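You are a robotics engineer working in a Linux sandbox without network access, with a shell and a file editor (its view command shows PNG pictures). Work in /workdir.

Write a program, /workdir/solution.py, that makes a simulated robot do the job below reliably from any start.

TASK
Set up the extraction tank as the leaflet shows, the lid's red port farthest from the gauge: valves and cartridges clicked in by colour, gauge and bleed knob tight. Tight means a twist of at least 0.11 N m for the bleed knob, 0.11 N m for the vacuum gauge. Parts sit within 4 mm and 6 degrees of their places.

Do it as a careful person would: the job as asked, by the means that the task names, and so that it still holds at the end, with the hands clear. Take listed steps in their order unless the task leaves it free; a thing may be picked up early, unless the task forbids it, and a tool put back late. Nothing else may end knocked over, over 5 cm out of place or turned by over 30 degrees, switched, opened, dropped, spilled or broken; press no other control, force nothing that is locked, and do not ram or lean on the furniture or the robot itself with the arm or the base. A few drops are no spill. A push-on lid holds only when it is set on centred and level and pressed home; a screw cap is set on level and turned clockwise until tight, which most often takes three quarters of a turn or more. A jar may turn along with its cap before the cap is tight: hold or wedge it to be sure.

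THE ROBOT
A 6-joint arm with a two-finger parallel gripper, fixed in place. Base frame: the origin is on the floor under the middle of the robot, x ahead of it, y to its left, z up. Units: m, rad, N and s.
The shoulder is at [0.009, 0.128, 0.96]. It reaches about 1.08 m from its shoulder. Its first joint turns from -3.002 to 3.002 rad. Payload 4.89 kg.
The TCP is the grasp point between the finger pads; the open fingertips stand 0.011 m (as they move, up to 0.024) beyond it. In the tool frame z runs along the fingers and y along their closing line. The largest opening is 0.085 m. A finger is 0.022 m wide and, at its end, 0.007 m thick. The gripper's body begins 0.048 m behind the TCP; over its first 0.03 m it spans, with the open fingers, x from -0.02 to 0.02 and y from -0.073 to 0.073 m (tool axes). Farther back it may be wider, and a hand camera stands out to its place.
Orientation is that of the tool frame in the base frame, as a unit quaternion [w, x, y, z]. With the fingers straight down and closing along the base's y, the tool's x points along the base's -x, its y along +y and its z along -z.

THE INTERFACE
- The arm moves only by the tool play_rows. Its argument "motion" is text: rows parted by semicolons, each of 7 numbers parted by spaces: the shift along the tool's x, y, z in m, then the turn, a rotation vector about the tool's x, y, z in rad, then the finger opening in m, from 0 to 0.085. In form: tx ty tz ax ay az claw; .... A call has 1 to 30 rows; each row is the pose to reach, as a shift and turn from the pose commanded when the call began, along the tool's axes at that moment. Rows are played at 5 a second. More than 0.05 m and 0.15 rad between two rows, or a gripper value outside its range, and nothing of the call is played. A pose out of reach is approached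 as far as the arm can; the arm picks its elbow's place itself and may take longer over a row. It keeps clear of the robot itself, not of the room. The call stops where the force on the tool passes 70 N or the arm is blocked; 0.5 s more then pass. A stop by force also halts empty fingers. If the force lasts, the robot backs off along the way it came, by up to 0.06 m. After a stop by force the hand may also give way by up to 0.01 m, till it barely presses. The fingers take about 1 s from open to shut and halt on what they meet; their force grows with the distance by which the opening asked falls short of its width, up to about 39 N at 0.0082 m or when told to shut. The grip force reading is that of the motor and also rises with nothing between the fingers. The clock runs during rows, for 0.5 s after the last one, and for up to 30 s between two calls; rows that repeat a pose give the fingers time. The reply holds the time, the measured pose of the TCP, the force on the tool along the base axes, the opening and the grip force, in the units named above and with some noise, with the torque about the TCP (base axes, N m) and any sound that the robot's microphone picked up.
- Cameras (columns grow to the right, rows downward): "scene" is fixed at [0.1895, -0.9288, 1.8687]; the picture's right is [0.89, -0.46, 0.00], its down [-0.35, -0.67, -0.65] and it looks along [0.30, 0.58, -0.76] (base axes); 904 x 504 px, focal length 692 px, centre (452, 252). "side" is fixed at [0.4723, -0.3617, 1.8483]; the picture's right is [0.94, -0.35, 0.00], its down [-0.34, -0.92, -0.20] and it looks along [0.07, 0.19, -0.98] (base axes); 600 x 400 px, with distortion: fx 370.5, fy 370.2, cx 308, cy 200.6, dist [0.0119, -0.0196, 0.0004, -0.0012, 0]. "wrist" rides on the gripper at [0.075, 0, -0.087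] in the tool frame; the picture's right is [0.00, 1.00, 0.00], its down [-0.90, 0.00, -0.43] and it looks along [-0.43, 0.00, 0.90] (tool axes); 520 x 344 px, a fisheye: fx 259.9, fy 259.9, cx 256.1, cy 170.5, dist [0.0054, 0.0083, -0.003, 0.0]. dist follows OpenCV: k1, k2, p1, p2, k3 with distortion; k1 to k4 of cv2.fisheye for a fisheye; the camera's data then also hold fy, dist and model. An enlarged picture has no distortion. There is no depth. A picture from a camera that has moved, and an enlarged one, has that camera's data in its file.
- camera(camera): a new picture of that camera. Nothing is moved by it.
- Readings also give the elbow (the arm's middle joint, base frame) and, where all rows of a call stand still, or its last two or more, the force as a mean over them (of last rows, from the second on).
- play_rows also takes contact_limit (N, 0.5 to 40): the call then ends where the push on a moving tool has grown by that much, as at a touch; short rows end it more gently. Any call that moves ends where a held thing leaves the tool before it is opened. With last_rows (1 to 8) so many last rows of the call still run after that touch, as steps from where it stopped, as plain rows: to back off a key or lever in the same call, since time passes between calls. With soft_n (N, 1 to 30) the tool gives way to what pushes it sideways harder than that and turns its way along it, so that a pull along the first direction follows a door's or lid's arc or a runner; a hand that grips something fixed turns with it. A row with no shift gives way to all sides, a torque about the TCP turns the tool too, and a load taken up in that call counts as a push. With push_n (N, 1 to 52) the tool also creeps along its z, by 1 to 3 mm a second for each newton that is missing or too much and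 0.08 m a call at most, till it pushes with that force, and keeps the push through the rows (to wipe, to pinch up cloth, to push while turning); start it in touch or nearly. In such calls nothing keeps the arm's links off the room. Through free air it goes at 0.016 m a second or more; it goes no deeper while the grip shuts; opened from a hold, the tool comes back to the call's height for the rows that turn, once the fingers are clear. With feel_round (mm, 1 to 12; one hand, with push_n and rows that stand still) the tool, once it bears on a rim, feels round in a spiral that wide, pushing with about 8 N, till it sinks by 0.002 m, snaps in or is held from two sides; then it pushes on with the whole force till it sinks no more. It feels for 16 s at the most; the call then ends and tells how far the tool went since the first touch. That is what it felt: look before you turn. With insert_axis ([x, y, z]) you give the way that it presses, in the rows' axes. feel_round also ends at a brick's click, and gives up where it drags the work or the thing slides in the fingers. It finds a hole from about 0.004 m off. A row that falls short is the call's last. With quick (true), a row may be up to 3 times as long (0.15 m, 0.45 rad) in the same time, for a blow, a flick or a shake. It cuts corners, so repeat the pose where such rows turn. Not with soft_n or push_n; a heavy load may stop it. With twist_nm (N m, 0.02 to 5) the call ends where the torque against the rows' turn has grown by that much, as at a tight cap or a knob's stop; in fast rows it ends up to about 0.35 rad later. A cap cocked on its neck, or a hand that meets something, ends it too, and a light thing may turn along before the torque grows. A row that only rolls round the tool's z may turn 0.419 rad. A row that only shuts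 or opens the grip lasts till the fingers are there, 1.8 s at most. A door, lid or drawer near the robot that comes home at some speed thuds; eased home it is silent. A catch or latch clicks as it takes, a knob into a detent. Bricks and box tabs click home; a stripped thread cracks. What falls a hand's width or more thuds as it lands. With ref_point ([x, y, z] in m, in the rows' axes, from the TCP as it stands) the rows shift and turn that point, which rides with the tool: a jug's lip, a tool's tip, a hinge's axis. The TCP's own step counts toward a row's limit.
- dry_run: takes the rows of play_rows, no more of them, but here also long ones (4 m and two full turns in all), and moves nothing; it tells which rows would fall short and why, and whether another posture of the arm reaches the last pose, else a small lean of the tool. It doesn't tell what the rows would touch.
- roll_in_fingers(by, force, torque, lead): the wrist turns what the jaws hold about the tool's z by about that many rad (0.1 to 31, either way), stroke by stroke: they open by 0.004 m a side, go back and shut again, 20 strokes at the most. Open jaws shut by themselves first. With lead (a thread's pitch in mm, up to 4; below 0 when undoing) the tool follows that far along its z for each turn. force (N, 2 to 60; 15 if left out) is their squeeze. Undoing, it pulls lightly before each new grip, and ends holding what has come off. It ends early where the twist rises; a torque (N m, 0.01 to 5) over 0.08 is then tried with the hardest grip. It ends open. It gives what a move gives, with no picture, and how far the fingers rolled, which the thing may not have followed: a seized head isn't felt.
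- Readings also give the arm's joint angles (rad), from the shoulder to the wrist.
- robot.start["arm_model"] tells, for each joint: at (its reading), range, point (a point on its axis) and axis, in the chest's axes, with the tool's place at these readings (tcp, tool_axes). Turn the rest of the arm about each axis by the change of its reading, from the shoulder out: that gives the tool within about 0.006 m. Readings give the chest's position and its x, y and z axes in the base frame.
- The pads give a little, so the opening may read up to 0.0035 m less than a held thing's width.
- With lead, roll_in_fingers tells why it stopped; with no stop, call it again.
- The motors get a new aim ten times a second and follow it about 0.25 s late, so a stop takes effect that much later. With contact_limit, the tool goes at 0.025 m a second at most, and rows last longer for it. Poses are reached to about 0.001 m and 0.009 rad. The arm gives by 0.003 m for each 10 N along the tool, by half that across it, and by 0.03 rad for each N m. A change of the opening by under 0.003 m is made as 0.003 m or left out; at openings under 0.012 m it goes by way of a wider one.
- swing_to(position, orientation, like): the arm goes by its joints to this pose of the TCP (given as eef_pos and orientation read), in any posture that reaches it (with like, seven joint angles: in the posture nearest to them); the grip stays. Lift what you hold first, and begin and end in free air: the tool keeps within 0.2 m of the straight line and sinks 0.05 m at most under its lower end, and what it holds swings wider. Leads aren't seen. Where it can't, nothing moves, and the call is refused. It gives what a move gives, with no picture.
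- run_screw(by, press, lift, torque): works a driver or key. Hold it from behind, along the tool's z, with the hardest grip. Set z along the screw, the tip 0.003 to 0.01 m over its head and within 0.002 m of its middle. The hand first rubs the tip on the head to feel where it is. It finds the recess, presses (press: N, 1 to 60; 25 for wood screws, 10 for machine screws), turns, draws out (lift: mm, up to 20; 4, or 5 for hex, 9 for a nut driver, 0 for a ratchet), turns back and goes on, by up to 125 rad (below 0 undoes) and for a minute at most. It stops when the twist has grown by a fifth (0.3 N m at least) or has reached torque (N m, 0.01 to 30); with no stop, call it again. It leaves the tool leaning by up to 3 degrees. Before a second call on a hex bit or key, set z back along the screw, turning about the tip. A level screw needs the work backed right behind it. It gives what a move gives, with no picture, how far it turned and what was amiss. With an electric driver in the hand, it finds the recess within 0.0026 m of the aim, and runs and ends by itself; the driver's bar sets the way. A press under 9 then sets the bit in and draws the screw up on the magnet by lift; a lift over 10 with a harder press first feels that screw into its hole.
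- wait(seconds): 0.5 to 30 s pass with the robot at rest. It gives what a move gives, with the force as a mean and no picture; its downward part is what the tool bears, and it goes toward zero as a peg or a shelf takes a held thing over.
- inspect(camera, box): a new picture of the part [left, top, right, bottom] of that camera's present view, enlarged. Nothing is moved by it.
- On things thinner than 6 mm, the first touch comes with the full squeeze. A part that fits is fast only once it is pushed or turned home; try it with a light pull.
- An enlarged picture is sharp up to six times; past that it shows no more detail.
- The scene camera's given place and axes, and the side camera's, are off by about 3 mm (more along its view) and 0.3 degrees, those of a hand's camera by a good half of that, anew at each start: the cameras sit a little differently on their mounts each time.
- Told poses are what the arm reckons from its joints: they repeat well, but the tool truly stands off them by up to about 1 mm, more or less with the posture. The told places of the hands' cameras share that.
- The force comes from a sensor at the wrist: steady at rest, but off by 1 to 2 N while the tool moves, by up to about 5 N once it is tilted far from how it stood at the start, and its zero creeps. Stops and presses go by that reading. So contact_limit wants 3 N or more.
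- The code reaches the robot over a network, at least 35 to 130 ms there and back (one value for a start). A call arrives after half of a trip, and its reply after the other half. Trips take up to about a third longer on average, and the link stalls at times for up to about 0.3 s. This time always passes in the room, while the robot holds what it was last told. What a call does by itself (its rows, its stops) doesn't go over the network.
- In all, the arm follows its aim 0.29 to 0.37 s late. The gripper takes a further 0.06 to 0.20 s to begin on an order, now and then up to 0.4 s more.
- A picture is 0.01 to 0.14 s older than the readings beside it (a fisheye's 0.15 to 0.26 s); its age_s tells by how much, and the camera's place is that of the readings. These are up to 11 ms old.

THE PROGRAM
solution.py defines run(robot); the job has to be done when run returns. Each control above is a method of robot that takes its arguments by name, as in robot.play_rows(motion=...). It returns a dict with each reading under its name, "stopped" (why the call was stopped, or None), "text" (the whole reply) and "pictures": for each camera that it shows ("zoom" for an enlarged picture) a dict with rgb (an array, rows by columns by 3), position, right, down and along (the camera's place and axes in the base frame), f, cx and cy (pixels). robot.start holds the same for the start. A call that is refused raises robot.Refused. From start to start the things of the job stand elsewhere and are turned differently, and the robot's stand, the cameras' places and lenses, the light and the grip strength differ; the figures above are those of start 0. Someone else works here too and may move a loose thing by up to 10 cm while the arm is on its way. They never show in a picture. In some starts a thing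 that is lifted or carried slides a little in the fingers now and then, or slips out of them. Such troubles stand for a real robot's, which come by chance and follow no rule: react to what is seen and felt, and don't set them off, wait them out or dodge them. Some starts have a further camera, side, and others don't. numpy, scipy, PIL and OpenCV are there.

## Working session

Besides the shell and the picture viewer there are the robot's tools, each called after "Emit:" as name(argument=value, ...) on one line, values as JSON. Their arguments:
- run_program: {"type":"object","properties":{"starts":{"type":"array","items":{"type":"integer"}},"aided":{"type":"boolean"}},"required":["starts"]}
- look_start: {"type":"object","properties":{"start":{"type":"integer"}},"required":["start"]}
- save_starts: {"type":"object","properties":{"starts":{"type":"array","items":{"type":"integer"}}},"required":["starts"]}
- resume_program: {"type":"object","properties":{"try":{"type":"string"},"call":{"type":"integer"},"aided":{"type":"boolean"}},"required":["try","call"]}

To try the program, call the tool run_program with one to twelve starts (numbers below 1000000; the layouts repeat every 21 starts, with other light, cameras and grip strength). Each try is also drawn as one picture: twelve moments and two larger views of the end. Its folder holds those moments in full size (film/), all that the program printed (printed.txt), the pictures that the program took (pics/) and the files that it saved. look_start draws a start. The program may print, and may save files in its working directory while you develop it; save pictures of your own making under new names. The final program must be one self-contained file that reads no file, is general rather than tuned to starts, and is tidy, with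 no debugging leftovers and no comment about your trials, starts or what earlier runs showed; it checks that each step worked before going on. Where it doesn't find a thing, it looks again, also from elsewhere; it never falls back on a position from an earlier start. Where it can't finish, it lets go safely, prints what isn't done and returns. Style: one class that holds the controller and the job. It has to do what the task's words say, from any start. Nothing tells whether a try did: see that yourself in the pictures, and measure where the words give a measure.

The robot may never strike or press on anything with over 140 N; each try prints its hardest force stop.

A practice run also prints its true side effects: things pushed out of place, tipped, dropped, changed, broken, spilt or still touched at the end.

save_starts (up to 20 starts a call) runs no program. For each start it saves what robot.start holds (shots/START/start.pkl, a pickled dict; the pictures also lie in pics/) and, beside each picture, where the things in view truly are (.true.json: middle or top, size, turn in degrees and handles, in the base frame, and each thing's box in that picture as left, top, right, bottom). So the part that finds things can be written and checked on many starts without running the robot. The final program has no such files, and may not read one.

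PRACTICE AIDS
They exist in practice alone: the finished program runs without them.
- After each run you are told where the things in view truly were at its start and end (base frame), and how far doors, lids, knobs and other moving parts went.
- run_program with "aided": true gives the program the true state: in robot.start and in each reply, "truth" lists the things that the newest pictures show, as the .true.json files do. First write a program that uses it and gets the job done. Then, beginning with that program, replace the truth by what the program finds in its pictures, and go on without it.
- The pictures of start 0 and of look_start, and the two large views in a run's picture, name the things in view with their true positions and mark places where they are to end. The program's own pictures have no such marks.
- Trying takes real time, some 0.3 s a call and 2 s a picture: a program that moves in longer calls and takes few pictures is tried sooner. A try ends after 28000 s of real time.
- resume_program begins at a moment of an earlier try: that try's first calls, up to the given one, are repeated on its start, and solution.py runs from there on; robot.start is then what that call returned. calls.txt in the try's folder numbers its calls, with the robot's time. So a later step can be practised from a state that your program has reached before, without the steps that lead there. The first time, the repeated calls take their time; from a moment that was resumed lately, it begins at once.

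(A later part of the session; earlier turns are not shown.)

```bash
cd /workdir && cat src/a_head.py src/c_control.py
```

```text
"""Sets up the extraction tank in the order of its leaflet.

Bleed knob, gauge, vial holder, vials, lid, valves, cartridges. Things are found by matching
their shapes to pictures of the hand camera, grips are planned against these shapes, and each
step is checked by force, sound or sight before the next one begins.

A pose is a 4 x 4 matrix in the base frame. Shapes are written in millimetres; all else is in
metres, radians and newtons.
"""
import contextlib
import functools
import itertools
from types import SimpleNamespace as Record

import cv2
import numpy as np
from scipy.spatial.transform import Rotation

MM = 1e-3
X, Y, Z = np.eye(3)
SURFACES = ('red', 'yellow', 'green', 'blue', 'brass', 'brown', 'black', 'white', 'hole', 'mat', 'grey')
MAT_COLOUR = np.array([86, 136, 140])
ORDER = ('knob', 'gauge', 'holder', 'vial', 'lid', 'valve', 'cartridge')
LID_PORTS = {'red': 72, 'yellow': 32, 'green': -32, 'blue': -72}
TANK_PORTS = {'bleed knob': (-26, -130, 50), 'vacuum gauge': (18, -130, 50)}
VIAL_HOLES = {'vial 1': 72, 'vial 2': 32, 'vial 3': -32, 'vial 4': -72}
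THREAD_LEAD = 1.5 * MM / (2 * np.pi)
TIGHT = 0.11


class Trouble(Exception):
    """A step of the job did not work."""


# ---------------------------------------------------------------- geometry

def frame(position=(0, 0, 0), turn=(0, 0, 0)):
    """The pose with this position and this rotation vector or matrix."""
    pose = np.eye(4)
    pose[:3, :3] = turn if np.ndim(turn) == 2 else cv2.Rodrigues(np.array(turn, float))[0]
    pose[:3, 3] = position
    return pose


def inverse(pose):
    return frame(-pose[:3, :3].T @ pose[:3, 3], pose[:3, :3].T)


def apply(pose, points):
    return np.asarray(points) @ pose[:3, :3].T + pose[:3, 3]


def rotation_vector(pose):
    return Rotation.from_matrix(pose[:3, :3]).as_rotvec()


def unit(vector):
    return vector / (np.linalg.norm(vector, axis=-1, keepdims=True) + 1e-12)


def raised(pose, height):
    return frame(height * Z) @ pose


def nudged(pose, step, pivot):
    """The pose after a shift step[:3] and a turn step[3:] about pivot, all in its own axes."""
    return pose @ frame(pivot + step[:3], step[3:]) @ frame(-pivot)


def lean(pose):
    """The angle between the pose's z and the vertical."""
    return np.arccos(np.clip(pose[2, 2], -1, 1))


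def heading(pose):
    return np.arctan2(pose[1, 0], pose[0, 0])


def footprint(pose):
    """The level pose on the floor right under a pose."""
    return frame(pose[:3, 3] * (1, 1, 0), heading(pose) * Z)


def level_grid(low, high, cell):
    """Points at height zero that fill the rectangle between two corners."""
    ticks = [np.arange(first, last, cell) for first, last in zip(low, high)]
    return np.stack(np.meshgrid(*ticks, [0.0], indexing='ij'), -1)[:, :, 0]


# ---------------------------------------------------------------- shapes

def prism(colour, z, half, at=(0, 0), edges='all'):
    """An upright cylinder (half is its radius) or box (half is its half size in x and y).

    edges tells which of its edges show: 'all', only the 'top', all but the top ('foot') or 'none'.
    """
    is_round = np.ndim(half) == 0
    half = np.broadcast_to(half, 2) * MM
    at = np.array(at) * MM
    if is_round:
        angles = np.linspace(0, 2 * np.pi, 20, endpoint=False)
        outline = np.c_[np.cos(angles), np.sin(angles)] * half
    else:
        outline = np.array([(1, 1), (-1, 1), (-1, -1), (1, -1)]) * half
    corners = np.array([(*point, level * MM) for level in z for point in outline + at])
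    return Record(colour=colour, low=z[0] * MM, high=z[1] * MM, half=half, at=at,
                  radius=half[0] if is_round else 0.0, corners=corners, edges=edges)


def shape(kind, prisms, anchor=0, grip=None, flat=False, least=0.4):
    """A thing's shape.

    anchor is the prism by which it is spotted, grip the radius and the span along z of what to
    hold it by, and least the match from which on it counts as seen.
    """
    corners = np.vstack([part.corners for part in prisms])
    middle = (corners.min(0) + corners.max(0)) / 2
    return Record(kind=kind, prisms=prisms, anchor=prisms[anchor], grip=grip and np.array(grip) * MM,
                  flat=flat, least=least, corners=corners, middle=middle,
                  size=np.linalg.norm(corners - middle, axis=1).max())


def valve_shape(colour):
    return shape('valve', [prism('white', (0, 20), 2.5), prism(colour, (20, 36), 8.35),
                           prism(None, (36, 36), 4.2, edges='top')], 1, (8.35, 20, 36))


def cartridge_shape(colour):
    return shape('cartridge', [prism('white', (0, 9), 2.1), prism('white', (9, 43), 7.85),
                               prism(colour, (43, 67), 7.85), prism('white', (67, 72.5), 7.85, edges='none'),
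                               prism('white', (72.5, 74), 10)], 2, (7.85, 9, 72))


KNOB = shape('knob', [prism('brass', (0, 10), 5), prism('brass', (10, 14), 7),
                      prism('brass', (14, 26), 10.8)], 2, (10.8, 14, 26), least=0.3)
GAUGE = shape('gauge', [prism('brass', (0, 10), 5), prism('brass', (10, 24), 7),
                        prism('black', (24, 41.5), 21, edges='foot'), prism('white', (42, 42), 19.2, edges='top')],
              2, (21, 24, 42))
VIAL_MOUTH = shape('mouth', [prism('brown', (56, 56), 8.7, edges='top')])
VIAL = shape('vial', [prism(None, (0, 1.5), 9, edges='none'), prism('brown', (1.5, 56), 10), VIAL_MOUTH.anchor],
             1, (10, 0, 56), least=0.2)
HOLDER = shape('holder', [prism('white', (-22, -20), (33, 88), edges='top'),
                          prism('white', (-22, 0), (20, 92), edges='top'),
                          *[prism('hole', (0.01, 0.01), 10.55, (0, y), edges='top') for y in VIAL_HOLES.values()],
                          prism('white', (0, 28), 4.5, edges='none'),
                          prism('white', (28, 44), 8, edges='none')], 3, (8, 28, 44), flat=True)
LID = shape('lid', [prism(None, (-18, -10), (35, 95), edges='none'),
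                    prism('white', (-10, 0), (44, 104), edges='top'),
                    *[prism(colour, (0.01, 0.01), 12.35, (0, y), edges='top') for colour, y in LID_PORTS.items()],
                    *[prism(None, (0.02, 0.02), 4, (0, y), edges='top') for y in LID_PORTS.values()],
                    prism('black', (0, 22), 7.8, edges='none')], 2, (7.8, 0, 22), flat=True)
TANK = shape('tank', [prism('white', (0, 38), (42, 22), (0, -124), edges='top'),
                      *[prism('brass', (38, z), 10, (x, y)) for x, y, z in TANK_PORTS.values()],
                      *[prism(None, (z, z), 6.3, (x, y), edges='top') for x, y, z in TANK_PORTS.values()],
                      prism(None, (14, 24), (5, 13), (0, -159), edges='none'),
                      *[prism('glass', (0, 80), (3, 102), (x, 0), edges='none') for x in (-39, 39)],
                      *[prism('glass', (0, 80), (42, 3), (0, y), edges='none') for y in (-99, 99)]], 1, flat=True)
RIM = shape('rim', [prism('glass', (80, 80), (42, 102), edges='top'),
                    prism('glass', (37, 37), (42, 22), (0, -124), edges='top')], flat=True)
MAT = shape('mat', [prism('mat', (-8, 0), (164.5, 379), (-64.5, -19), edges='none'),
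                    prism('grey', (0, 23), (10, 88), (-115, 250), edges='top'),
                    prism('grey', (0, 12), (10, 88), (-125, -288), edges='top'),
                    prism('grey', (0, 13), (12.5, 52.5), (-45, -300), edges='top'),
                    prism('grey', (0, 14), (17.7, 95.7), (-195, -288), edges='top'),
                    *[prism('grey', (0, 10), (33, 6), (-22, y), edges='none') for y in (195, 295)]], flat=True)
LEAFLET = shape('leaflet', [prism('white', (0, 300), (2, 250))])
LEAFLET_PLACE = frame((0.13, -0.01, -0.008), 0.55 * Y)


def outline_distance(part, points):
    """The signed distance of points from a prism's outline, seen along z."""
    excess = np.abs(points[..., :2] - part.at) - part.half + part.radius
    outside = np.hypot(np.maximum(excess[..., 0], 0), np.maximum(excess[..., 1], 0))
    return outside + np.minimum(np.maximum(excess[..., 0], excess[..., 1]), 0) - part.radius


def prism_distance(part, points):
    """The signed distance of points from a prism."""
    across = outline_distance(part, points)
    along = np.maximum(part.low - points[..., 2], points[..., 2] - part.high)
    return np.hypot(np.maximum(across, 0), np.maximum(along, 0)) + np.minimum(np.maximum(across, along), 0)


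def hidden(prisms, points, eye):
    """Which of the points the prisms hide from the eye."""
    rays = unit(eye - points)
    rise = np.where(np.abs(rays[:, 2]) < 1e-6, 1e-6, rays[:, 2])
    covered = np.zeros(len(points), bool)
    for part in prisms:
        if part.colour == 'glass' or part.high == part.low:
            continue
        ends = (np.array([[part.low - 1e-5], [part.high + 1e-5]]) - points[:, 2]) / rise
        first, last = np.maximum(ends.min(0), 0.5 * MM), np.minimum(ends.max(0), 1.0)
        nearest = np.sum((part.at - points[:, :2]) * rays[:, :2], 1) / (np.sum(rays[:, :2] ** 2, 1) + 1e-9)
        probes = points + rays * np.array([first, last, np.clip(nearest, first, last)])[..., None]
        covered |= (first <= last) & (outline_distance(part, probes).min(0) < -0.1 * MM)
    return covered


def visible_edges(model, eye, spacing):
    """Points on the edges that a shape shows to the eye, with the edges' directions there."""
    lines = []

    def add_line(start, end):
        steps = np.linspace(0.08, 0.92, max(2, int(np.linalg.norm(end - start) / spacing)))[:, None]
        lines.append(np.hstack([start + steps * (end - start), np.tile(unit(end - start), (len(steps), 1))]))

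    for part in model.prisms:
        if part.edges == 'none':
            continue
        if not part.radius:
            for start, end in zip(part.corners[4:], np.roll(part.corners[4:], 1, 0)):
                add_line(start, end)
            continue
        angles = np.linspace(0, 2 * np.pi, max(12, int(6.3 * part.radius / spacing)), endpoint=False)
        ring = np.c_[np.cos(angles), np.sin(angles), 0 * angles]
        for level in {'all': (part.low, part.high), 'top': (part.high,), 'foot': (part.low,)}[part.edges]:
            if part.high > part.low or eye[2] > level:
                lines.append(np.hstack([ring * part.radius + (*part.at, level), np.cross(Z, ring)]))
        offset = np.r_[eye[:2] - part.at, 0]
        ratio = part.radius / (np.linalg.norm(offset) + 1e-9)
        if part.edges != 'top' and ratio < 0.7:
            for side in (-1, 1):
                out = part.radius * (ratio * unit(offset) + side * np.sqrt(1 - ratio ** 2) * np.cross(Z, unit(offset)))
                add_line(out + (*part.at, part.low), out + (*part.at, part.high))
    edges = np.vstack(lines)
    return edges[~hidden(model.prisms, edges[:, :3], eye)]


# ---------------------------------------------------------------- the hand

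def fingertip(opening):
    """How far the fingertips stand beyond the TCP."""
    return np.sqrt(0.0571 ** 2 - (opening / 2 - 0.005) ** 2) - 0.0329


def finger_boxes(opening):
    """Opposite corners, in the tool frame, of boxes round the pads and links of both fingers."""
    half, tip = opening / 2, fingertip(opening)
    boxes = [((-0.011, half, tip - 0.038), (0.011, half + 0.007, tip)),
             ((-0.008, half + 0.007, tip - 0.038), (0.008, half + 0.013, tip - 0.006)),
             ((-0.015, half + 0.002, tip - 0.06), (0.015, half + 0.031, tip - 0.036)),
             ((-0.02, 0, -0.1), (0.02, max(0.056, half + 0.031), tip - 0.058))]
    return [np.array(box) * (1, side, 1) for box in boxes for side in (1, -1)]


def box_points(box, spacing):
    """Points on the faces of a box."""
    ticks = [np.linspace(a, b, 2 + int(abs(b - a) / spacing)) for a, b in box.T]
    grid = np.array(list(itertools.product(*ticks)))
    return grid[np.isclose(grid[:, None], box).any((1, 2))]


@functools.lru_cache(None)
def gap_points(width):
    """Points in the tool frame round the space between the pads."""
    tip = fingertip(width)
    return box_points(np.array([(-0.011, -width / 2 - 0.003, tip - 0.02), (0.011, width / 2 + 0.003, tip)]), 0.004)


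@functools.lru_cache(None)
def hand_points(opening):
    """Points in the tool frame on the ends of the fingers, and on the rest of the hand and its camera."""
    boxes = finger_boxes(opening) + [np.array([(0.04, -0.016, -0.125), (0.1, 0.016, -0.08)]),
                                     np.array([(-0.06, -0.02, -0.12), (-0.03, 0.02, -0.078)])]
    barrel = [(0.04 * np.cos(angle), 0.04 * np.sin(angle), z)
              for angle in np.arange(0, 6.28, 0.35) for z in np.arange(-0.2, -0.07, 0.012)]
    return (np.vstack([box_points(box, 0.004) for box in boxes[:4]]),
            np.vstack([box_points(box, 0.012) for box in boxes[4:]] + [barrel]))

# ---------------------------------------------------------------- the controller and the job

class TankSetup:
    """Moves the arm, keeps track of the things on the bench and does the job."""

    WIDE = 0.085
    BENCH_GUESS = 0.75
    TRIES = 8
    GIVE = np.array([0.15, 0.15, 0.3]) * MM

    def __init__(self, robot):
        self.robot = robot
        self.opening = self.WIDE
        self.has_clicked = False
        self.read(robot.start)
        self.aim = self.tool
        self.learn_arm()
        self.mat = None
        self.held = None
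        self.surveys = 0
        self.correction = frame()
        self.gains = 1.0
        shapes = {'tank': TANK, 'lid': LID, 'vial holder': HOLDER, 'vacuum gauge': GAUGE}
        shapes.update({f'{colour} cartridge': cartridge_shape(colour) for colour in LID_PORTS})
        shapes.update(dict.fromkeys(VIAL_HOLES, VIAL))
        shapes['bleed knob'] = KNOB
        shapes.update({f'{colour} valve': valve_shape(colour) for colour in LID_PORTS})
        self.things = {name: Record(name=name, model=model, pose=None, placed=False, done=False, troubles=0)
                       for name, model in shapes.items()}
        self.tank, self.lid, self.holder = (self.things[name] for name in ('tank', 'lid', 'vial holder'))

    # ------------------------------------------------------------ the arm

    def learn_arm(self):
        """Takes the arm's measures and the hand camera's place from the start's data."""
        arm = self.robot.start['arm_model']
        points, axes = np.array(arm['point']), np.array(arm['axis'])
        side = axes[1]

        def span(a, b):
            return np.linalg.norm(np.cross(points[b] - points[a], side))

        centre = points[5] + axes[5] * ((points[6] - points[5]) @ axes[5])
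        self.shoulder = points[0] + self.robot.start['chest position']
        self.stretch = span(1, 3) + span(3, 4) - 0.008
        self.wrist_side = (centre - points[0]) @ side
        self.wrist_length = np.linalg.norm(centre - points[5])
        self.hand_length = np.linalg.norm(arm['tcp'] - centre)
        self.roll_limit = arm['range'][6][1] - 0.1
        self.lens = self.robot.start['pictures']['wrist']
        axes = np.array([self.lens['right'], self.lens['down'], self.lens['along']]).T
        self.mount = inverse(self.tool) @ frame(self.lens['position'], axes)

    def posture(self, tool):
        """The arm's posture at a tool pose: how far it is from full stretch, the roll and bend
        of its wrist, and where the wrist's joints are."""
        centre = tool[:3, 3] - self.hand_length * tool[:3, 2]
        offset = centre - self.shoulder
        swing = np.arctan2(offset[1], offset[0]) - np.arcsin(min(self.wrist_side / np.hypot(*offset[:2]), 1))
        side = np.array([-np.sin(swing), np.cos(swing), 0])
        inward = unit(np.cross(side, tool[:3, 2]))
        joint = centre + self.wrist_length * inward
        roll = np.arctan2(tool[:3, 0] @ np.cross(tool[:3, 2], inward), tool[:3, 0] @ inward)
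        reach = joint - self.wrist_side * side - self.shoulder
        return Record(slack=self.stretch - np.linalg.norm(reach), roll=roll, bend=abs(side @ tool[:3, 2]),
                      outward=np.cross(side, Z), joints=np.array([centre, joint, joint - self.wrist_side * side]))

    def reachable(self, tool, roll_room=0.0):
        posture = self.posture(tool)
        return posture.slack > 0 and abs(posture.roll) < self.roll_limit - roll_room and posture.bend < 0.9

    def drawn_in(self, tool):
        """The pose, moved towards the robot as far as it takes to reach it."""
        while (posture := self.posture(tool)).slack < 0:
            tool = frame(-0.003 * posture.outward) @ tool
        return tool

    def read(self, reply):
        w, x, y, z = reply['orientation']
        self.tool = frame(reply['eef_pos'], Rotation.from_quat([x, y, z, w]).as_matrix())
        self.width = reply['width']
        self.force = np.array(reply.get('mean force', reply['ft_force']))
        self.has_clicked |= any(sound in reply['text'].partition('heard')[2] for sound in ('snap', 'click'))
        self.reply = reply
        return reply

    def pause(self):
        """Lets the arm come to rest; gives the force on the tool."""
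        self.read(self.robot.wait(seconds=0.5))
        return self.force

    def play(self, poses, openings=None, **options):
        """Plays tool poses as rows, counted from the pose last aimed at.

        Tells whether all were played; a stop that none of the options asks for is a trouble.
        """
        rows = list(zip(poses, openings or itertools.repeat(self.opening)))
        for first in range(0, len(rows), 30):
            steps = [(inverse(self.aim) @ pose, opening) for pose, opening in rows[first:first + 30]]
            motion = '; '.join(' '.join(f'{value:.6f}' for value in (*step[:3, 3], *rotation_vector(step), opening))
                               for step, opening in steps)
            stopped = self.read(self.robot.play_rows(motion=motion, **options))['stopped']
            self.aim, self.opening = rows[first:first + 30][-1]
            if stopped or 'push_n' in options:
                self.aim = self.tool
            if stopped and not options:
                raise Trouble(f'the arm {stopped}')
            if stopped:
                return False
        return True

    def line(self, start, end, step=0.04):
        """Poses from start to end on a straight line, with the wrist rolling the way that it can."""
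        tip = np.cross(start[:3, 2], end[:3, 2])
        tip = unit(tip) * np.arctan2(np.linalg.norm(tip), start[:3, 2] @ end[:3, 2])
        rolls = self.posture(start).roll, self.posture(end).roll
        poses = []
        for share in np.linspace(0, 1, 61)[1:]:
            position = start[:3, 3] + share * (end[:3, 3] - start[:3, 3])
            pose = frame(position, frame(turn=share * tip)[:3, :3] @ start[:3, :3])
            poses.append(pose @ frame(turn=(rolls[0] + share * (rolls[1] - rolls[0]) - self.posture(pose).roll) * Z))
        if min(self.posture(pose).slack for pose in poses) < -0.004:
            poses = [self.drawn_in(pose) for pose in poses]
        steps = [inverse(a) @ b for a, b in zip([start] + poses, poses)]
        effort = np.cumsum([max(np.linalg.norm(s[:3, 3]) / step, np.linalg.norm(rotation_vector(s)) / 0.125) + 1e-9
                            for s in steps])
        rows = []
        for mark in np.linspace(0, effort[-1], int(effort[-1]) + 2)[1:]:
            i = min(np.searchsorted(effort, mark), len(poses) - 1)
            before = effort[i - 1] if i else 0.0
            back, undone = (effort[i] - mark) / (effort[i] - before), inverse(steps[i])
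            rows.append(poses[i] @ frame(back * undone[:3, 3], back * rotation_vector(undone)))
        return rows

    def glide(self, target, step=0.04, **options):
        """Moves straight to a pose from where the tool is; tells whether nothing stopped the move."""
        self.aim = self.tool
        return self.play(self.line(self.tool, target, step), **options)

    def home_in(self, target, within=0.3 * MM):
        """Removes what a move has left of the distance to a pose."""
        for _ in range(4):
            error = inverse(self.tool) @ target
            if np.linalg.norm(error[:3, 3]) < within and np.linalg.norm(rotation_vector(error)) < 0.005:
                return
            self.glide(target)

    def travel(self, target):
        """Goes to a pose by rising over everything on the bench, crossing and coming down."""
        ceiling = self.ceiling()
        start = self.aim = self.tool
        up, over = (self.drawn_in(raised(pose, max(ceiling - self.lowest(pose), 0))) for pose in (start, target))
        crossing = self.line(up, over)
        crossing = [raised(pose, np.clip(ceiling - self.lowest(pose), 0, 0.02)) for pose in crossing]
        poses = self.line(start, up) + crossing + self.line(over, target, 0.012)
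        return self.play(poses + [target])

    def lowest(self, tool):
        """The height of the lowest point of the hand and what it holds."""
        points = [(x, y, 0.025) for x in (-0.011, 0.011) for y in (-0.05, 0.05)] + [(0.095, 0, -0.08)]
        if self.held:
            points = np.vstack([points, apply(self.held.in_hand, self.held.thing.model.corners)])
        return min(apply(tool, points)[:, 2].min(), self.posture(tool).joints[:, 2].min() - 0.06)

    @staticmethod
    def top(thing):
        return apply(thing.pose, thing.model.corners)[:, 2].max()

    def ceiling(self):
        """A height at which the hand passes over everything on the bench."""
        tops = [self.top(thing) for thing in self.things.values()
                if thing.pose is not None and not (self.held and thing is self.held.thing)]
        return max(tops + [self.mat[2, 3] + 0.08]) + 0.025

    def set_opening(self, opening):
        self.opening = opening
        self.play([self.aim] * 2)

    # ------------------------------------------------------------ looking

    def picture(self, point, radius):
        """An enlarged picture of the hand camera of what lies within radius of a point."""
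        local = apply(inverse(self.tool @ self.mount), point)
        distance = np.linalg.norm(local)
        angle = np.arctan2(np.linalg.norm(local[:2]), local[2])
        middle = np.array([self.lens['cx'], self.lens['cy']]) + self.lens['f'] * angle * unit(local[:2])
        half = max(self.lens['f'] * np.arctan(radius / distance), 38)
        size = np.array(self.lens['rgb'].shape[1::-1])
        middle = np.clip(middle, min(half, 100), size - min(half, 100))
        box = np.r_[np.maximum(middle - half, 0), np.minimum(middle + half, size)]
        self.pause()
        picture = self.robot.inspect(camera='wrist', box=[int(value) for value in box])['pictures']['zoom']
        view = make_view(picture, distance, self.gains)
        view.camera = view.told @ self.correction
        for corners in finger_boxes(self.width):
            fill_hull(view.clear, project(view, apply(self.tool, list(itertools.product(*corners.T)))), 0)
        view.inner = cv2.erode(view.clear, np.ones((9, 9), np.uint8), borderValue=0)
        view.unclaimed = view.clear.copy()
        return view

    def viewpoint(self, point, distance, sideways=0.0, tilt=0.0, spin=0.0):
        """A reachable tool pose whose camera sees a point from above, clear of the fingers.

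        The camera looks outwards by tilt (more if the arm is too short), stands off to one
        side by the angle sideways, and is turned about the vertical by spin.
        """
        offset = point - self.shoulder
        outward = np.arctan2(offset[1], offset[0]) - np.arcsin(min(self.wrist_side / np.hypot(*offset[:2]), 1))
        for more in np.arange(0, 1.2, 0.05):
            turn = (frame(turn=outward * Z) @ frame(turn=-(tilt + more) * Y) @ frame(turn=spin * Z)
                    @ frame(turn=(np.pi + 0.24) * Y))
            sight = turn[:3, :3] @ unit(np.array([-0.245, np.tan(sideways), 1]))
            tool = frame(point - distance * sight) @ turn @ frame(-self.mount[:3, 3])
            if self.reachable(tool):
                return tool
        return self.drawn_in(tool)

    def view_from(self, point, radius, distance, **angles):
        tool = self.viewpoint(point, distance, **angles)
        self.travel(self.drawn_in(raised(tool, max(self.ceiling() - self.lowest(tool), 0))))
        return self.picture(point, radius)

    def scene_view(self):
        """The scene camera's picture without the arm's joints, whose caps are much like the mat in colour."""
        view = make_view(self.robot.camera(camera='scene')['pictures']['scene'], 1.2)
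        view.unclaimed = view.clear
        ball = unit(np.array(list(itertools.product((-1, 0, 1), repeat=3))))
        joints = [(self.shoulder, 0.2), (self.reply['elbow'], 0.15)]
        for joint, radius in joints + [(joint, 0.08) for joint in self.posture(self.tool).joints]:
            fill_hull(view.clear, project(view, joint + radius * ball), 0)
        return view

    def look_around(self):
        """Wide pictures of the hand camera from high up, ahead of where the arm began and to both sides."""
        ahead = 0.75 * unit((self.robot.start['eef_pos'] - self.shoulder) * (1, 1, 0))
        views = []
        for angle in (0.4, -0.4, 0):
            point = apply(frame(self.shoulder * (1, 1, 0) + self.BENCH_GUESS * Z, angle * Z), ahead)
            self.glide(self.viewpoint(point, 0.55, tilt=0.3))
            views.append(self.picture(point, 0.7))
        return views

    def find_mat(self, views):
        """The work mat's rough pose in the views, to know where to look; None if they don't show it."""
        balance(views)
        teals = [cv2.blur(np.float32(view.maps[SURFACES.index('mat')] / 200 + 0.5) * view.clear, (5, 5))
                 for view in views]
        cell = 0.01
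        grid = level_grid((0.2, -1), (1.4, 1), cell) + self.BENCH_GUESS * Z
        in_reach = np.linalg.norm(grid - self.shoulder * Z, axis=2) < self.stretch + 0.2
        results = []
        for yaw in np.radians(np.arange(-180, 180, 3)):
            points = apply(frame(turn=yaw * Z), grid)
            seen = np.max([sample(teal, project(view, points)) for view, teal in zip(views, teals)], 0)
            cover = cv2.blur(seen, np.int32(2 * MAT.anchor.half[::-1] / cell), borderType=cv2.BORDER_CONSTANT)
            cover *= in_reach
            results.append((cover.max(), frame(points.reshape(-1, 3)[cover.argmax()], yaw * Z)))
        cover, pose = max(results, key=lambda pair: pair[0])
        if cover < 0.25:
            return None
        return fit_colours(MAT, pose @ frame(np.r_[-MAT.anchor.at, 0]), views, [0.016, 0.016, 0, 0, 0, 0.04], 4)

    def overview(self, shift=0.0):
        """Overlapping pictures of the mat and the bench round it."""
        columns = np.linspace(-0.44, 0.4, 6) + shift
        if apply(inverse(self.mat), self.tool[:3, 3])[1] > 0:
            columns = columns[::-1]
        places = [(-0.15 + shift / 2, y, 0) for y in columns] + [(shift / 2, y, 0) for y in columns[::-1]]
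        return [self.view_from(apply(self.mat, place), 0.2, 0.36, tilt=0.3) for place in places]
```

```bash
cd /workdir && cat src/d_job.py; cat dev/notes.py dev/build.py
```

```text
    # ------------------------------------------------------------ keeping track of things

    def loose(self):
        return [thing for thing in self.things.values()
                if not thing.placed and not (self.held and thing is self.held.thing)]

    def others(self, *excluded):
        """The shapes and poses of the known things but these."""
        return [(thing.model, thing.pose) for thing in self.things.values()
                if thing.pose is not None and not any(thing is other for other in excluded)]

    def claim(self, views, obstacles):
        for view in views:
            view.unclaimed = view.clear.copy()
            for model, pose in obstacles + [(LEAFLET, self.mat @ LEAFLET_PLACE)]:
                claim_pixels(view, model, pose)

    def find_tank(self):
        """Finds the tank, the mat and the hand camera's true place; gives the views of the bench."""
        for attempt in range(4):
            self.mat = self.find_mat(self.look_around() if attempt % 2 else [self.scene_view()])
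            if self.mat is None:
                continue
            views = self.overview(0.03 * attempt)
            self.gains = balance(views)
            guesses = self.mat, search(TANK, views, (self.mat, (-0.15, -0.25), (0.1, 0), 0))[0]
            pose, quality = max((settle(TANK, guess, best_views(TANK, guess, views)) for guess in guesses
                                 if guess is not None and len(best_views(TANK, guess, views)) > 1),
                                key=lambda pair: pair[1], default=(None, 0))
            if quality > TANK.least:
                break
        else:
            raise Trouble('the tank was not found')
        self.tank.pose, self.tank.placed = pose, True
        ports = apply(pose, np.mean(list(TANK_PORTS.values()), 0) * MM)
        ways = (0.2, 0.2, -1.5), (0.36, 0.1, -1.5), (0.2, 0.1, 0), (0.24, 0.95, 0), (0.2, 0.2, 1.5), (0.36, 0.1, 1.5)
        close = [self.view_from(ports, 0.055, distance, tilt=tilt, spin=spin) for distance, tilt, spin in ways]
        self.correction = fit_camera([self.tank], close, self.correction, (5, 4, 3, 2, 1.5, 1, 0.7, 0.5))
        self.correction = fit_camera([self.tank], close + views, self.correction, (1.5, 1, 0.7, 0.5, 0.4))
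        self.mat = max((fit_edges(MAT, guess, views, [0.004, 0.004, 0.004, 1e-4, 1e-4, 0.02], (4, 3, 2, 1.5, 1))
                        for guess in (self.tank.pose, self.mat)), key=lambda pose: edge_match(MAT, pose, views))
        return views

    def is_still_there(self, thing, views, count):
        """Whether so many views or more show a loose thing where it was; if so, its pose is brought up to date."""
        if len(near := best_views(thing.model, thing.pose, views)) < count:
            return False
        self.claim(near, self.others(thing))
        pose, quality = settle(thing.model, thing.pose, near)
        if quality < thing.model.least + 0.1 or np.linalg.norm(pose[:3, 3] - thing.pose[:3, 3]) > 0.008:
            return False
        thing.pose = pose
        return True

    def survey(self, views=None):
        """Finds all things that are not yet in their places; when looking again, also at the
        bench's ends and on the tank."""
        self.surveys += 1
        views = views or self.overview(0.05 * np.sin(2.4 * self.surveys))
        for thing in self.loose():
            if thing.pose is not None and not self.is_still_there(thing, views, 2):
                thing.pose = None
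        missing = [thing for thing in self.loose() if thing.pose is None]
        self.claim(views, self.others())
        regions = [(self.mat, (-0.3, -0.58), (0.16, 0.52), 0)]
        if self.surveys > 1:
            tank = apply(inverse(self.mat), self.tank.pose[:3, 3])[:2]
            floors = 0.035, 0.088 if self.lid.placed else 0.07
            regions = [(self.mat, (-0.3, -0.63), (0.16, 0.6), 0)]
            regions += [(self.mat, tank - (0.06, 0.16), tank + (0.06, 0.12), floor) for floor in floors]
        identify(missing, views, regions, self.others())
        self.note('survey ' + ', '.join(thing.name + ' NOT' * (thing.pose is None) for thing in missing))

    def examine(self, thing):
        """Measures a thing and its neighbours from close by; tells whether it is where it was."""
        model = thing.model
        point = apply(thing.pose, model.middle)
        radius, distance = model.size + (0.02 if model.flat else 0.045), 0.28 if model.flat else 0.24
        angles = [(-0.45, 0.1), (0, 0.6), (0.45, 0.1)]
        if model.kind == 'vial' and not is_standing(thing.pose):
            outward = self.posture(frame(point, np.pi * Y)).outward
            axis = thing.pose[:3, 2] * np.sign(thing.pose[:3, 2] @ outward)
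            angles.append((0.7 * axis @ np.cross(Z, outward), 0.9 * axis @ outward))
        views = [self.view_from(point, radius, distance, sideways=sideways, tilt=tilt) for sideways, tilt in angles]
        for other in self.loose():
            if other is not thing and other.pose is not None:
                self.is_still_there(other, views, 3)
        self.claim(views, self.others(thing))
        pose, quality = settle(model, thing.pose, views)
        if not model.flat:
            near = apply(inverse(self.mat), point)[:2]
            floor = max(apply(pose, model.corners)[:, 2].min() - self.mat[2, 3] - 0.015, 0)
            region = self.mat, near - 0.035, near + 0.035, floor
            pose, quality = max((pose, quality - oddness(model, pose, region) + 0.03),
                                search(model, views, region, self.others(thing)), key=lambda pair: pair[1])
        self.note('examine', thing, pose, quality, views)
        if quality < model.least:
            return False
        thing.pose = mouth_up(pose, views) if model.kind == 'vial' else pose
        return True

    def locate(self, thing):
        """Makes sure of where a thing is, searching the whole bench if need be."""
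        for _ in range(4):
            if thing.pose is None:
                self.survey()
            if thing.pose is not None and self.examine(thing):
                return
            thing.pose = None
        raise Trouble(f'the {thing.name} was not found')

    # ------------------------------------------------------------ planning grips

    def stance(self, ground, bare, tool, width, gaps):
        """How good it is for the hand to come down to a pose, and the best of the gaps to leave
        between each finger and a thing of that width; None if it can't be there.

        ground is the relief of the bench with the thing, and bare that without it.
        """
        tilt = np.arccos(np.clip(-tool[2, 2], -1, 1))
        if tilt > 1.15 or headroom(bare, apply(tool, gap_points(round(width, 4))), 1).min() < 0.5 * MM:
            return None
        if not (self.reachable(tool, 0.1) and self.reachable(raised(tool, 0.06), 0.1)):
            return None
        posture = self.posture(tool)
        if headroom(ground, posture.joints, 55).min() < 0.065:
            return None
        options = []
        for gap in gaps:
            opening = min(width + 2 * gap, self.WIDE)
            fingers, body = (apply(tool, points) for points in hand_points(round(opening, 4)))
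            if roomy := sum(headroom(ground, body, margin).min() > 0.002 for margin in (5, 8)):
                clear = sum(headroom(ground, fingers, margin).min() > 0.8 * MM for margin in FINGER_MARGINS)
                options += [((0, 2, 3, 3.5)[clear - 1] + 2 * (roomy - 2), opening)] if clear else []
        if not options:
            return None
        room, opening = max(options)
        return Record(tool=tool, opening=opening,
                      merit=room - 1.6 * tilt ** 2 - 0.12 * abs(posture.roll) - 2 * ramp(posture.bend, 0.6, 0.9))

    def plan(self, thing, goals, grips, rise=lambda grip: 0.0):
        """The best way to take a thing and bring it to one of the goal poses, or None.

        rise tells for a grip how far above the goal the thing is let go; None rules the grip out.
        """
        model = thing.model
        bare, taking = relief(self.mat, self.others(thing)), relief(self.mat, self.others())
        giving = relief(self.mat, self.others(thing) + [(model, goals[0])]) if len(goals) < 3 else bare
        best = None
        for grip in sorted(grips, key=lambda grip: -grip.firmness):
            if rise(grip) is None:
                continue
            bonus = grip.firmness - 150 * rise(grip)
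            if best and bonus + 7 < best.merit:
                continue

            def first(poses, ground, gaps):
                stances = [self.stance(ground, bare, pose @ grip.tool, grip.width, gaps) for pose in poses]
                return max(filter(None, stances), key=lambda stance: stance.merit, default=None)

            ends = [raised(goal, rise(grip)) for goal in goals]
            if model.flat:
                pairs = [([thing.pose @ spin], [end @ spin for end in ends]) for spin in spun(frame(), 24)]
            else:
                pairs = [(spun(thing.pose, 24),
                          [pose for end in ends for pose in spun(end, 24 if is_standing(end) else 2)])]
            for starts, finishes in pairs:
                take = first(starts, taking, (0.0025, 0.004, 0.006, 0.009))
                give = take and first(finishes, giving, (0.003, 0.005))
                if give and (not best or bonus + take.merit + give.merit > best.merit):
                    in_hand = inverse(take.tool) @ (thing.pose if model.flat else take.tool @ inverse(grip.tool))
                    best = Record(thing=thing, grip=grip, take=take, give=give, in_hand=in_hand,
                                  goal=raised(give.tool @ in_hand, -rise(grip)), rise=rise(grip),
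                                  merit=bonus + take.merit + give.merit)
        return best

import json, os, pickle, base64, zlib
_count = [0]
_calls = [0]
def _tname(n):
    if n.startswith('vial ') and n != 'vial holder': return 'collecting vial'
    return {'lid': 'tank lid'}.get(n, n.replace(' valve', ' flow valve'))
_STD = ('clock', 'eef_pos', 'orientation', 'ft_force', 'mean force', 'torque', 'width', 'grip_force', 'joint', 'elbow', 'chest', 'stopped in', 'stops so far')
def _note(self, what, thing=None, pose=None, quality=None, views=(), before=None):
    out = f"[{self.reply.get('clock', 0):.0f}|{_calls[0]}] {what} {thing.name if thing else ''}"
    if pose is not None:
        c = apply(pose, thing.model.middle)
        out += f' at {(c * 1e3).round(1)} tilt {np.degrees(lean(pose)):.1f} q {quality:.2f}'
        if before is not None:
            d = inverse(before) @ pose
            out += f' moved {((apply(d, thing.model.middle) - thing.model.middle) * 1e3).round(1)} {np.degrees(rotation_vector(d)).round(1)}'
        T = [t for t in (getattr(self, 'truth', None) or []) if t['name'] == _tname(thing.name)]
        if T:
            t = min(T, key=lambda t: np.linalg.norm(c - t['centre']))
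            out += f" | err {((c - t['centre']) * 1e3).round(1)} tilt {t.get('tilt')}"
    elif not views:
        r = self.reply
        out += f" tcp {(self.tool[:3, 3] * 1e3).round(1)} w {self.width * 1e3:.1f} F {self.force.round(1)} T {r['torque']} {(r['stopped'] or '')[8:60]} "
        out += ' / '.join(l for l in r['text'].split('\n') if not l.startswith(_STD))[:300]
    if views:
        ims = []
        for v in views:
            im = v.rgb.copy()
            if pose is not None:
                e = visible_edges(thing.model, apply(inverse(pose), v.camera[:3, 3]), 5 * v.pixel)
                for p in project(v, apply(pose, e[:, :3])):
                    cv2.circle(im, tuple(int(x) for x in np.round(p)), 1, (255, 0, 255), -1)
            ims.append(cv2.resize(im, (520, 520)))
        _count[0] += 1
        name = f"n{_count[0]:03d}_{what.split()[0]}_{thing.name.replace(' ', '') if thing else ''}"
        cv2.imwrite(name + '.jpg', np.hstack(ims)[..., ::-1])
        if KEEP_VIEWS:
            pickle.dump(dict(pose=pose, before=before, name=thing and thing.name, gains=self.gains, mat=self.mat, tank=self.tank.pose, truth=getattr(self, 'truth', None),
                             things={n: (t.pose, t.placed) for n, t in self.things.items()},
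                             views=[dict(jpg=cv2.imencode('.jpg', v.rgb, [1, 97])[1], told=v.camera, f=v.f, centre=v.centre, pixel=v.pixel, clear=zlib.compress(v.clear.tobytes()), tool=v.tool, unclaimed=zlib.compress(v.unclaimed.tobytes())) for v in views]), open(name + '.pkl', 'wb'))
        out += f' ({_count[0]})'
    LOG.write(out + '\n'); LOG.flush()
KEEP_VIEWS = True
LOG = open('log.txt', 'w')
def log(*a):
    LOG.write(' '.join(str(x) for x in a) + '\n'); LOG.flush()
TankSetup.note = _note
class _Spy:
    def __init__(self, robot, job): self.__dict__.update(_r=robot, _j=job)
    def __getattr__(self, name):
        f = getattr(self._r, name)
        if not callable(f) or name == 'Refused': return f
        def call(**k):
            r = f(**k)
            _calls[0] += 1
            if r.get('truth'): self._j.truth = r['truth']
            extra = [l for l in r['text'].split('\n') if 'sound' in l or 'heard' in l or 'left the tool' in l or 'short' in l or 'blocked' in l or 'passed' in l or 'feel_round' in k and ('went' in l or 'stopped in' in l)]
            if extra: log(f'    call {_calls[0]} {name}:', ' / '.join(extra)[:250])
            return r
        return call
def _save(self, tag):
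    state = {k: v for k, v in self.__dict__.items() if k not in ('robot', 'things', 'tank', 'lid', 'holder', 'reply', 'lens', 'truth', 'held')}
    state['lens'] = {k: (v if k != 'rgb' else np.zeros(v.shape[:2] + (0,))) for k, v in self.lens.items()}
    state['_things'] = {n: {k: v for k, v in vars(t).items() if k != 'model'} for n, t in self.things.items()}
    state['_calls'] = _calls[0]
    pickle.dump(state, open(f'cp{_calls[0]:04d}.state', 'wb'))
    log(f'== checkpoint {_calls[0]} {tag}')
_init = TankSetup.__init__
def _new_init(self, robot):
    global RESUME
    if not robot.start.get('clock'): RESUME = None
    if RESUME:
        TankSetup.learn_arm = lambda self: None
    _init(self, robot); self.robot = _Spy(robot, self)
    if RESUME:
        state = pickle.loads(base64.b64decode(RESUME))
        for n, d in state.pop('_things').items(): vars(self.things[n]).update(d)
        _calls[0] = state.pop('_calls')
        self.__dict__.update(state)
TankSetup.__init__ = _new_init
_attempt = TankSetup.do_step
def _new_attempt(self, thing):
    _save(self, f'before {thing.name}')
    if STOP and thing.name.startswith(STOP): raise SystemExit
    if thing.troubles >= MAX_TROUBLES: raise SystemExit
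    return _attempt(self, thing)
TankSetup.do_step = _new_attempt
MAX_TROUBLES = 5
_picture = TankSetup.picture
def _new_picture(self, *a):
    view = _picture(self, *a); view.tool = self.tool
    return view
TankSetup.picture = _new_picture
"""build.py [extra.py ...] [resume=runs/X/cpNNNN.state] [stop=name]"""
import sys,glob,base64
s=''.join(open(f).read() for f in sorted(glob.glob('/workdir/src/*.py')))
opts=dict(a.split('=',1) for a in sys.argv[1:] if '=' in a)
extras=[a for a in sys.argv[1:] if '=' not in a]
if extras:
    s+='\n\nRESUME = %r\nSTOP = %r\n'%(base64.b64encode(open(opts['resume'],'rb').read()).decode() if 'resume' in opts else None, opts.get('stop'))
else:
    s=''.join(l for l in s.splitlines(True) if not l.lstrip().startswith(('self.note(','log(')))
for extra in extras: s+='\n\n'+open(extra).read()
open('/workdir/solution.py','w').write(s)
compile(s,'solution.py','exec')
```

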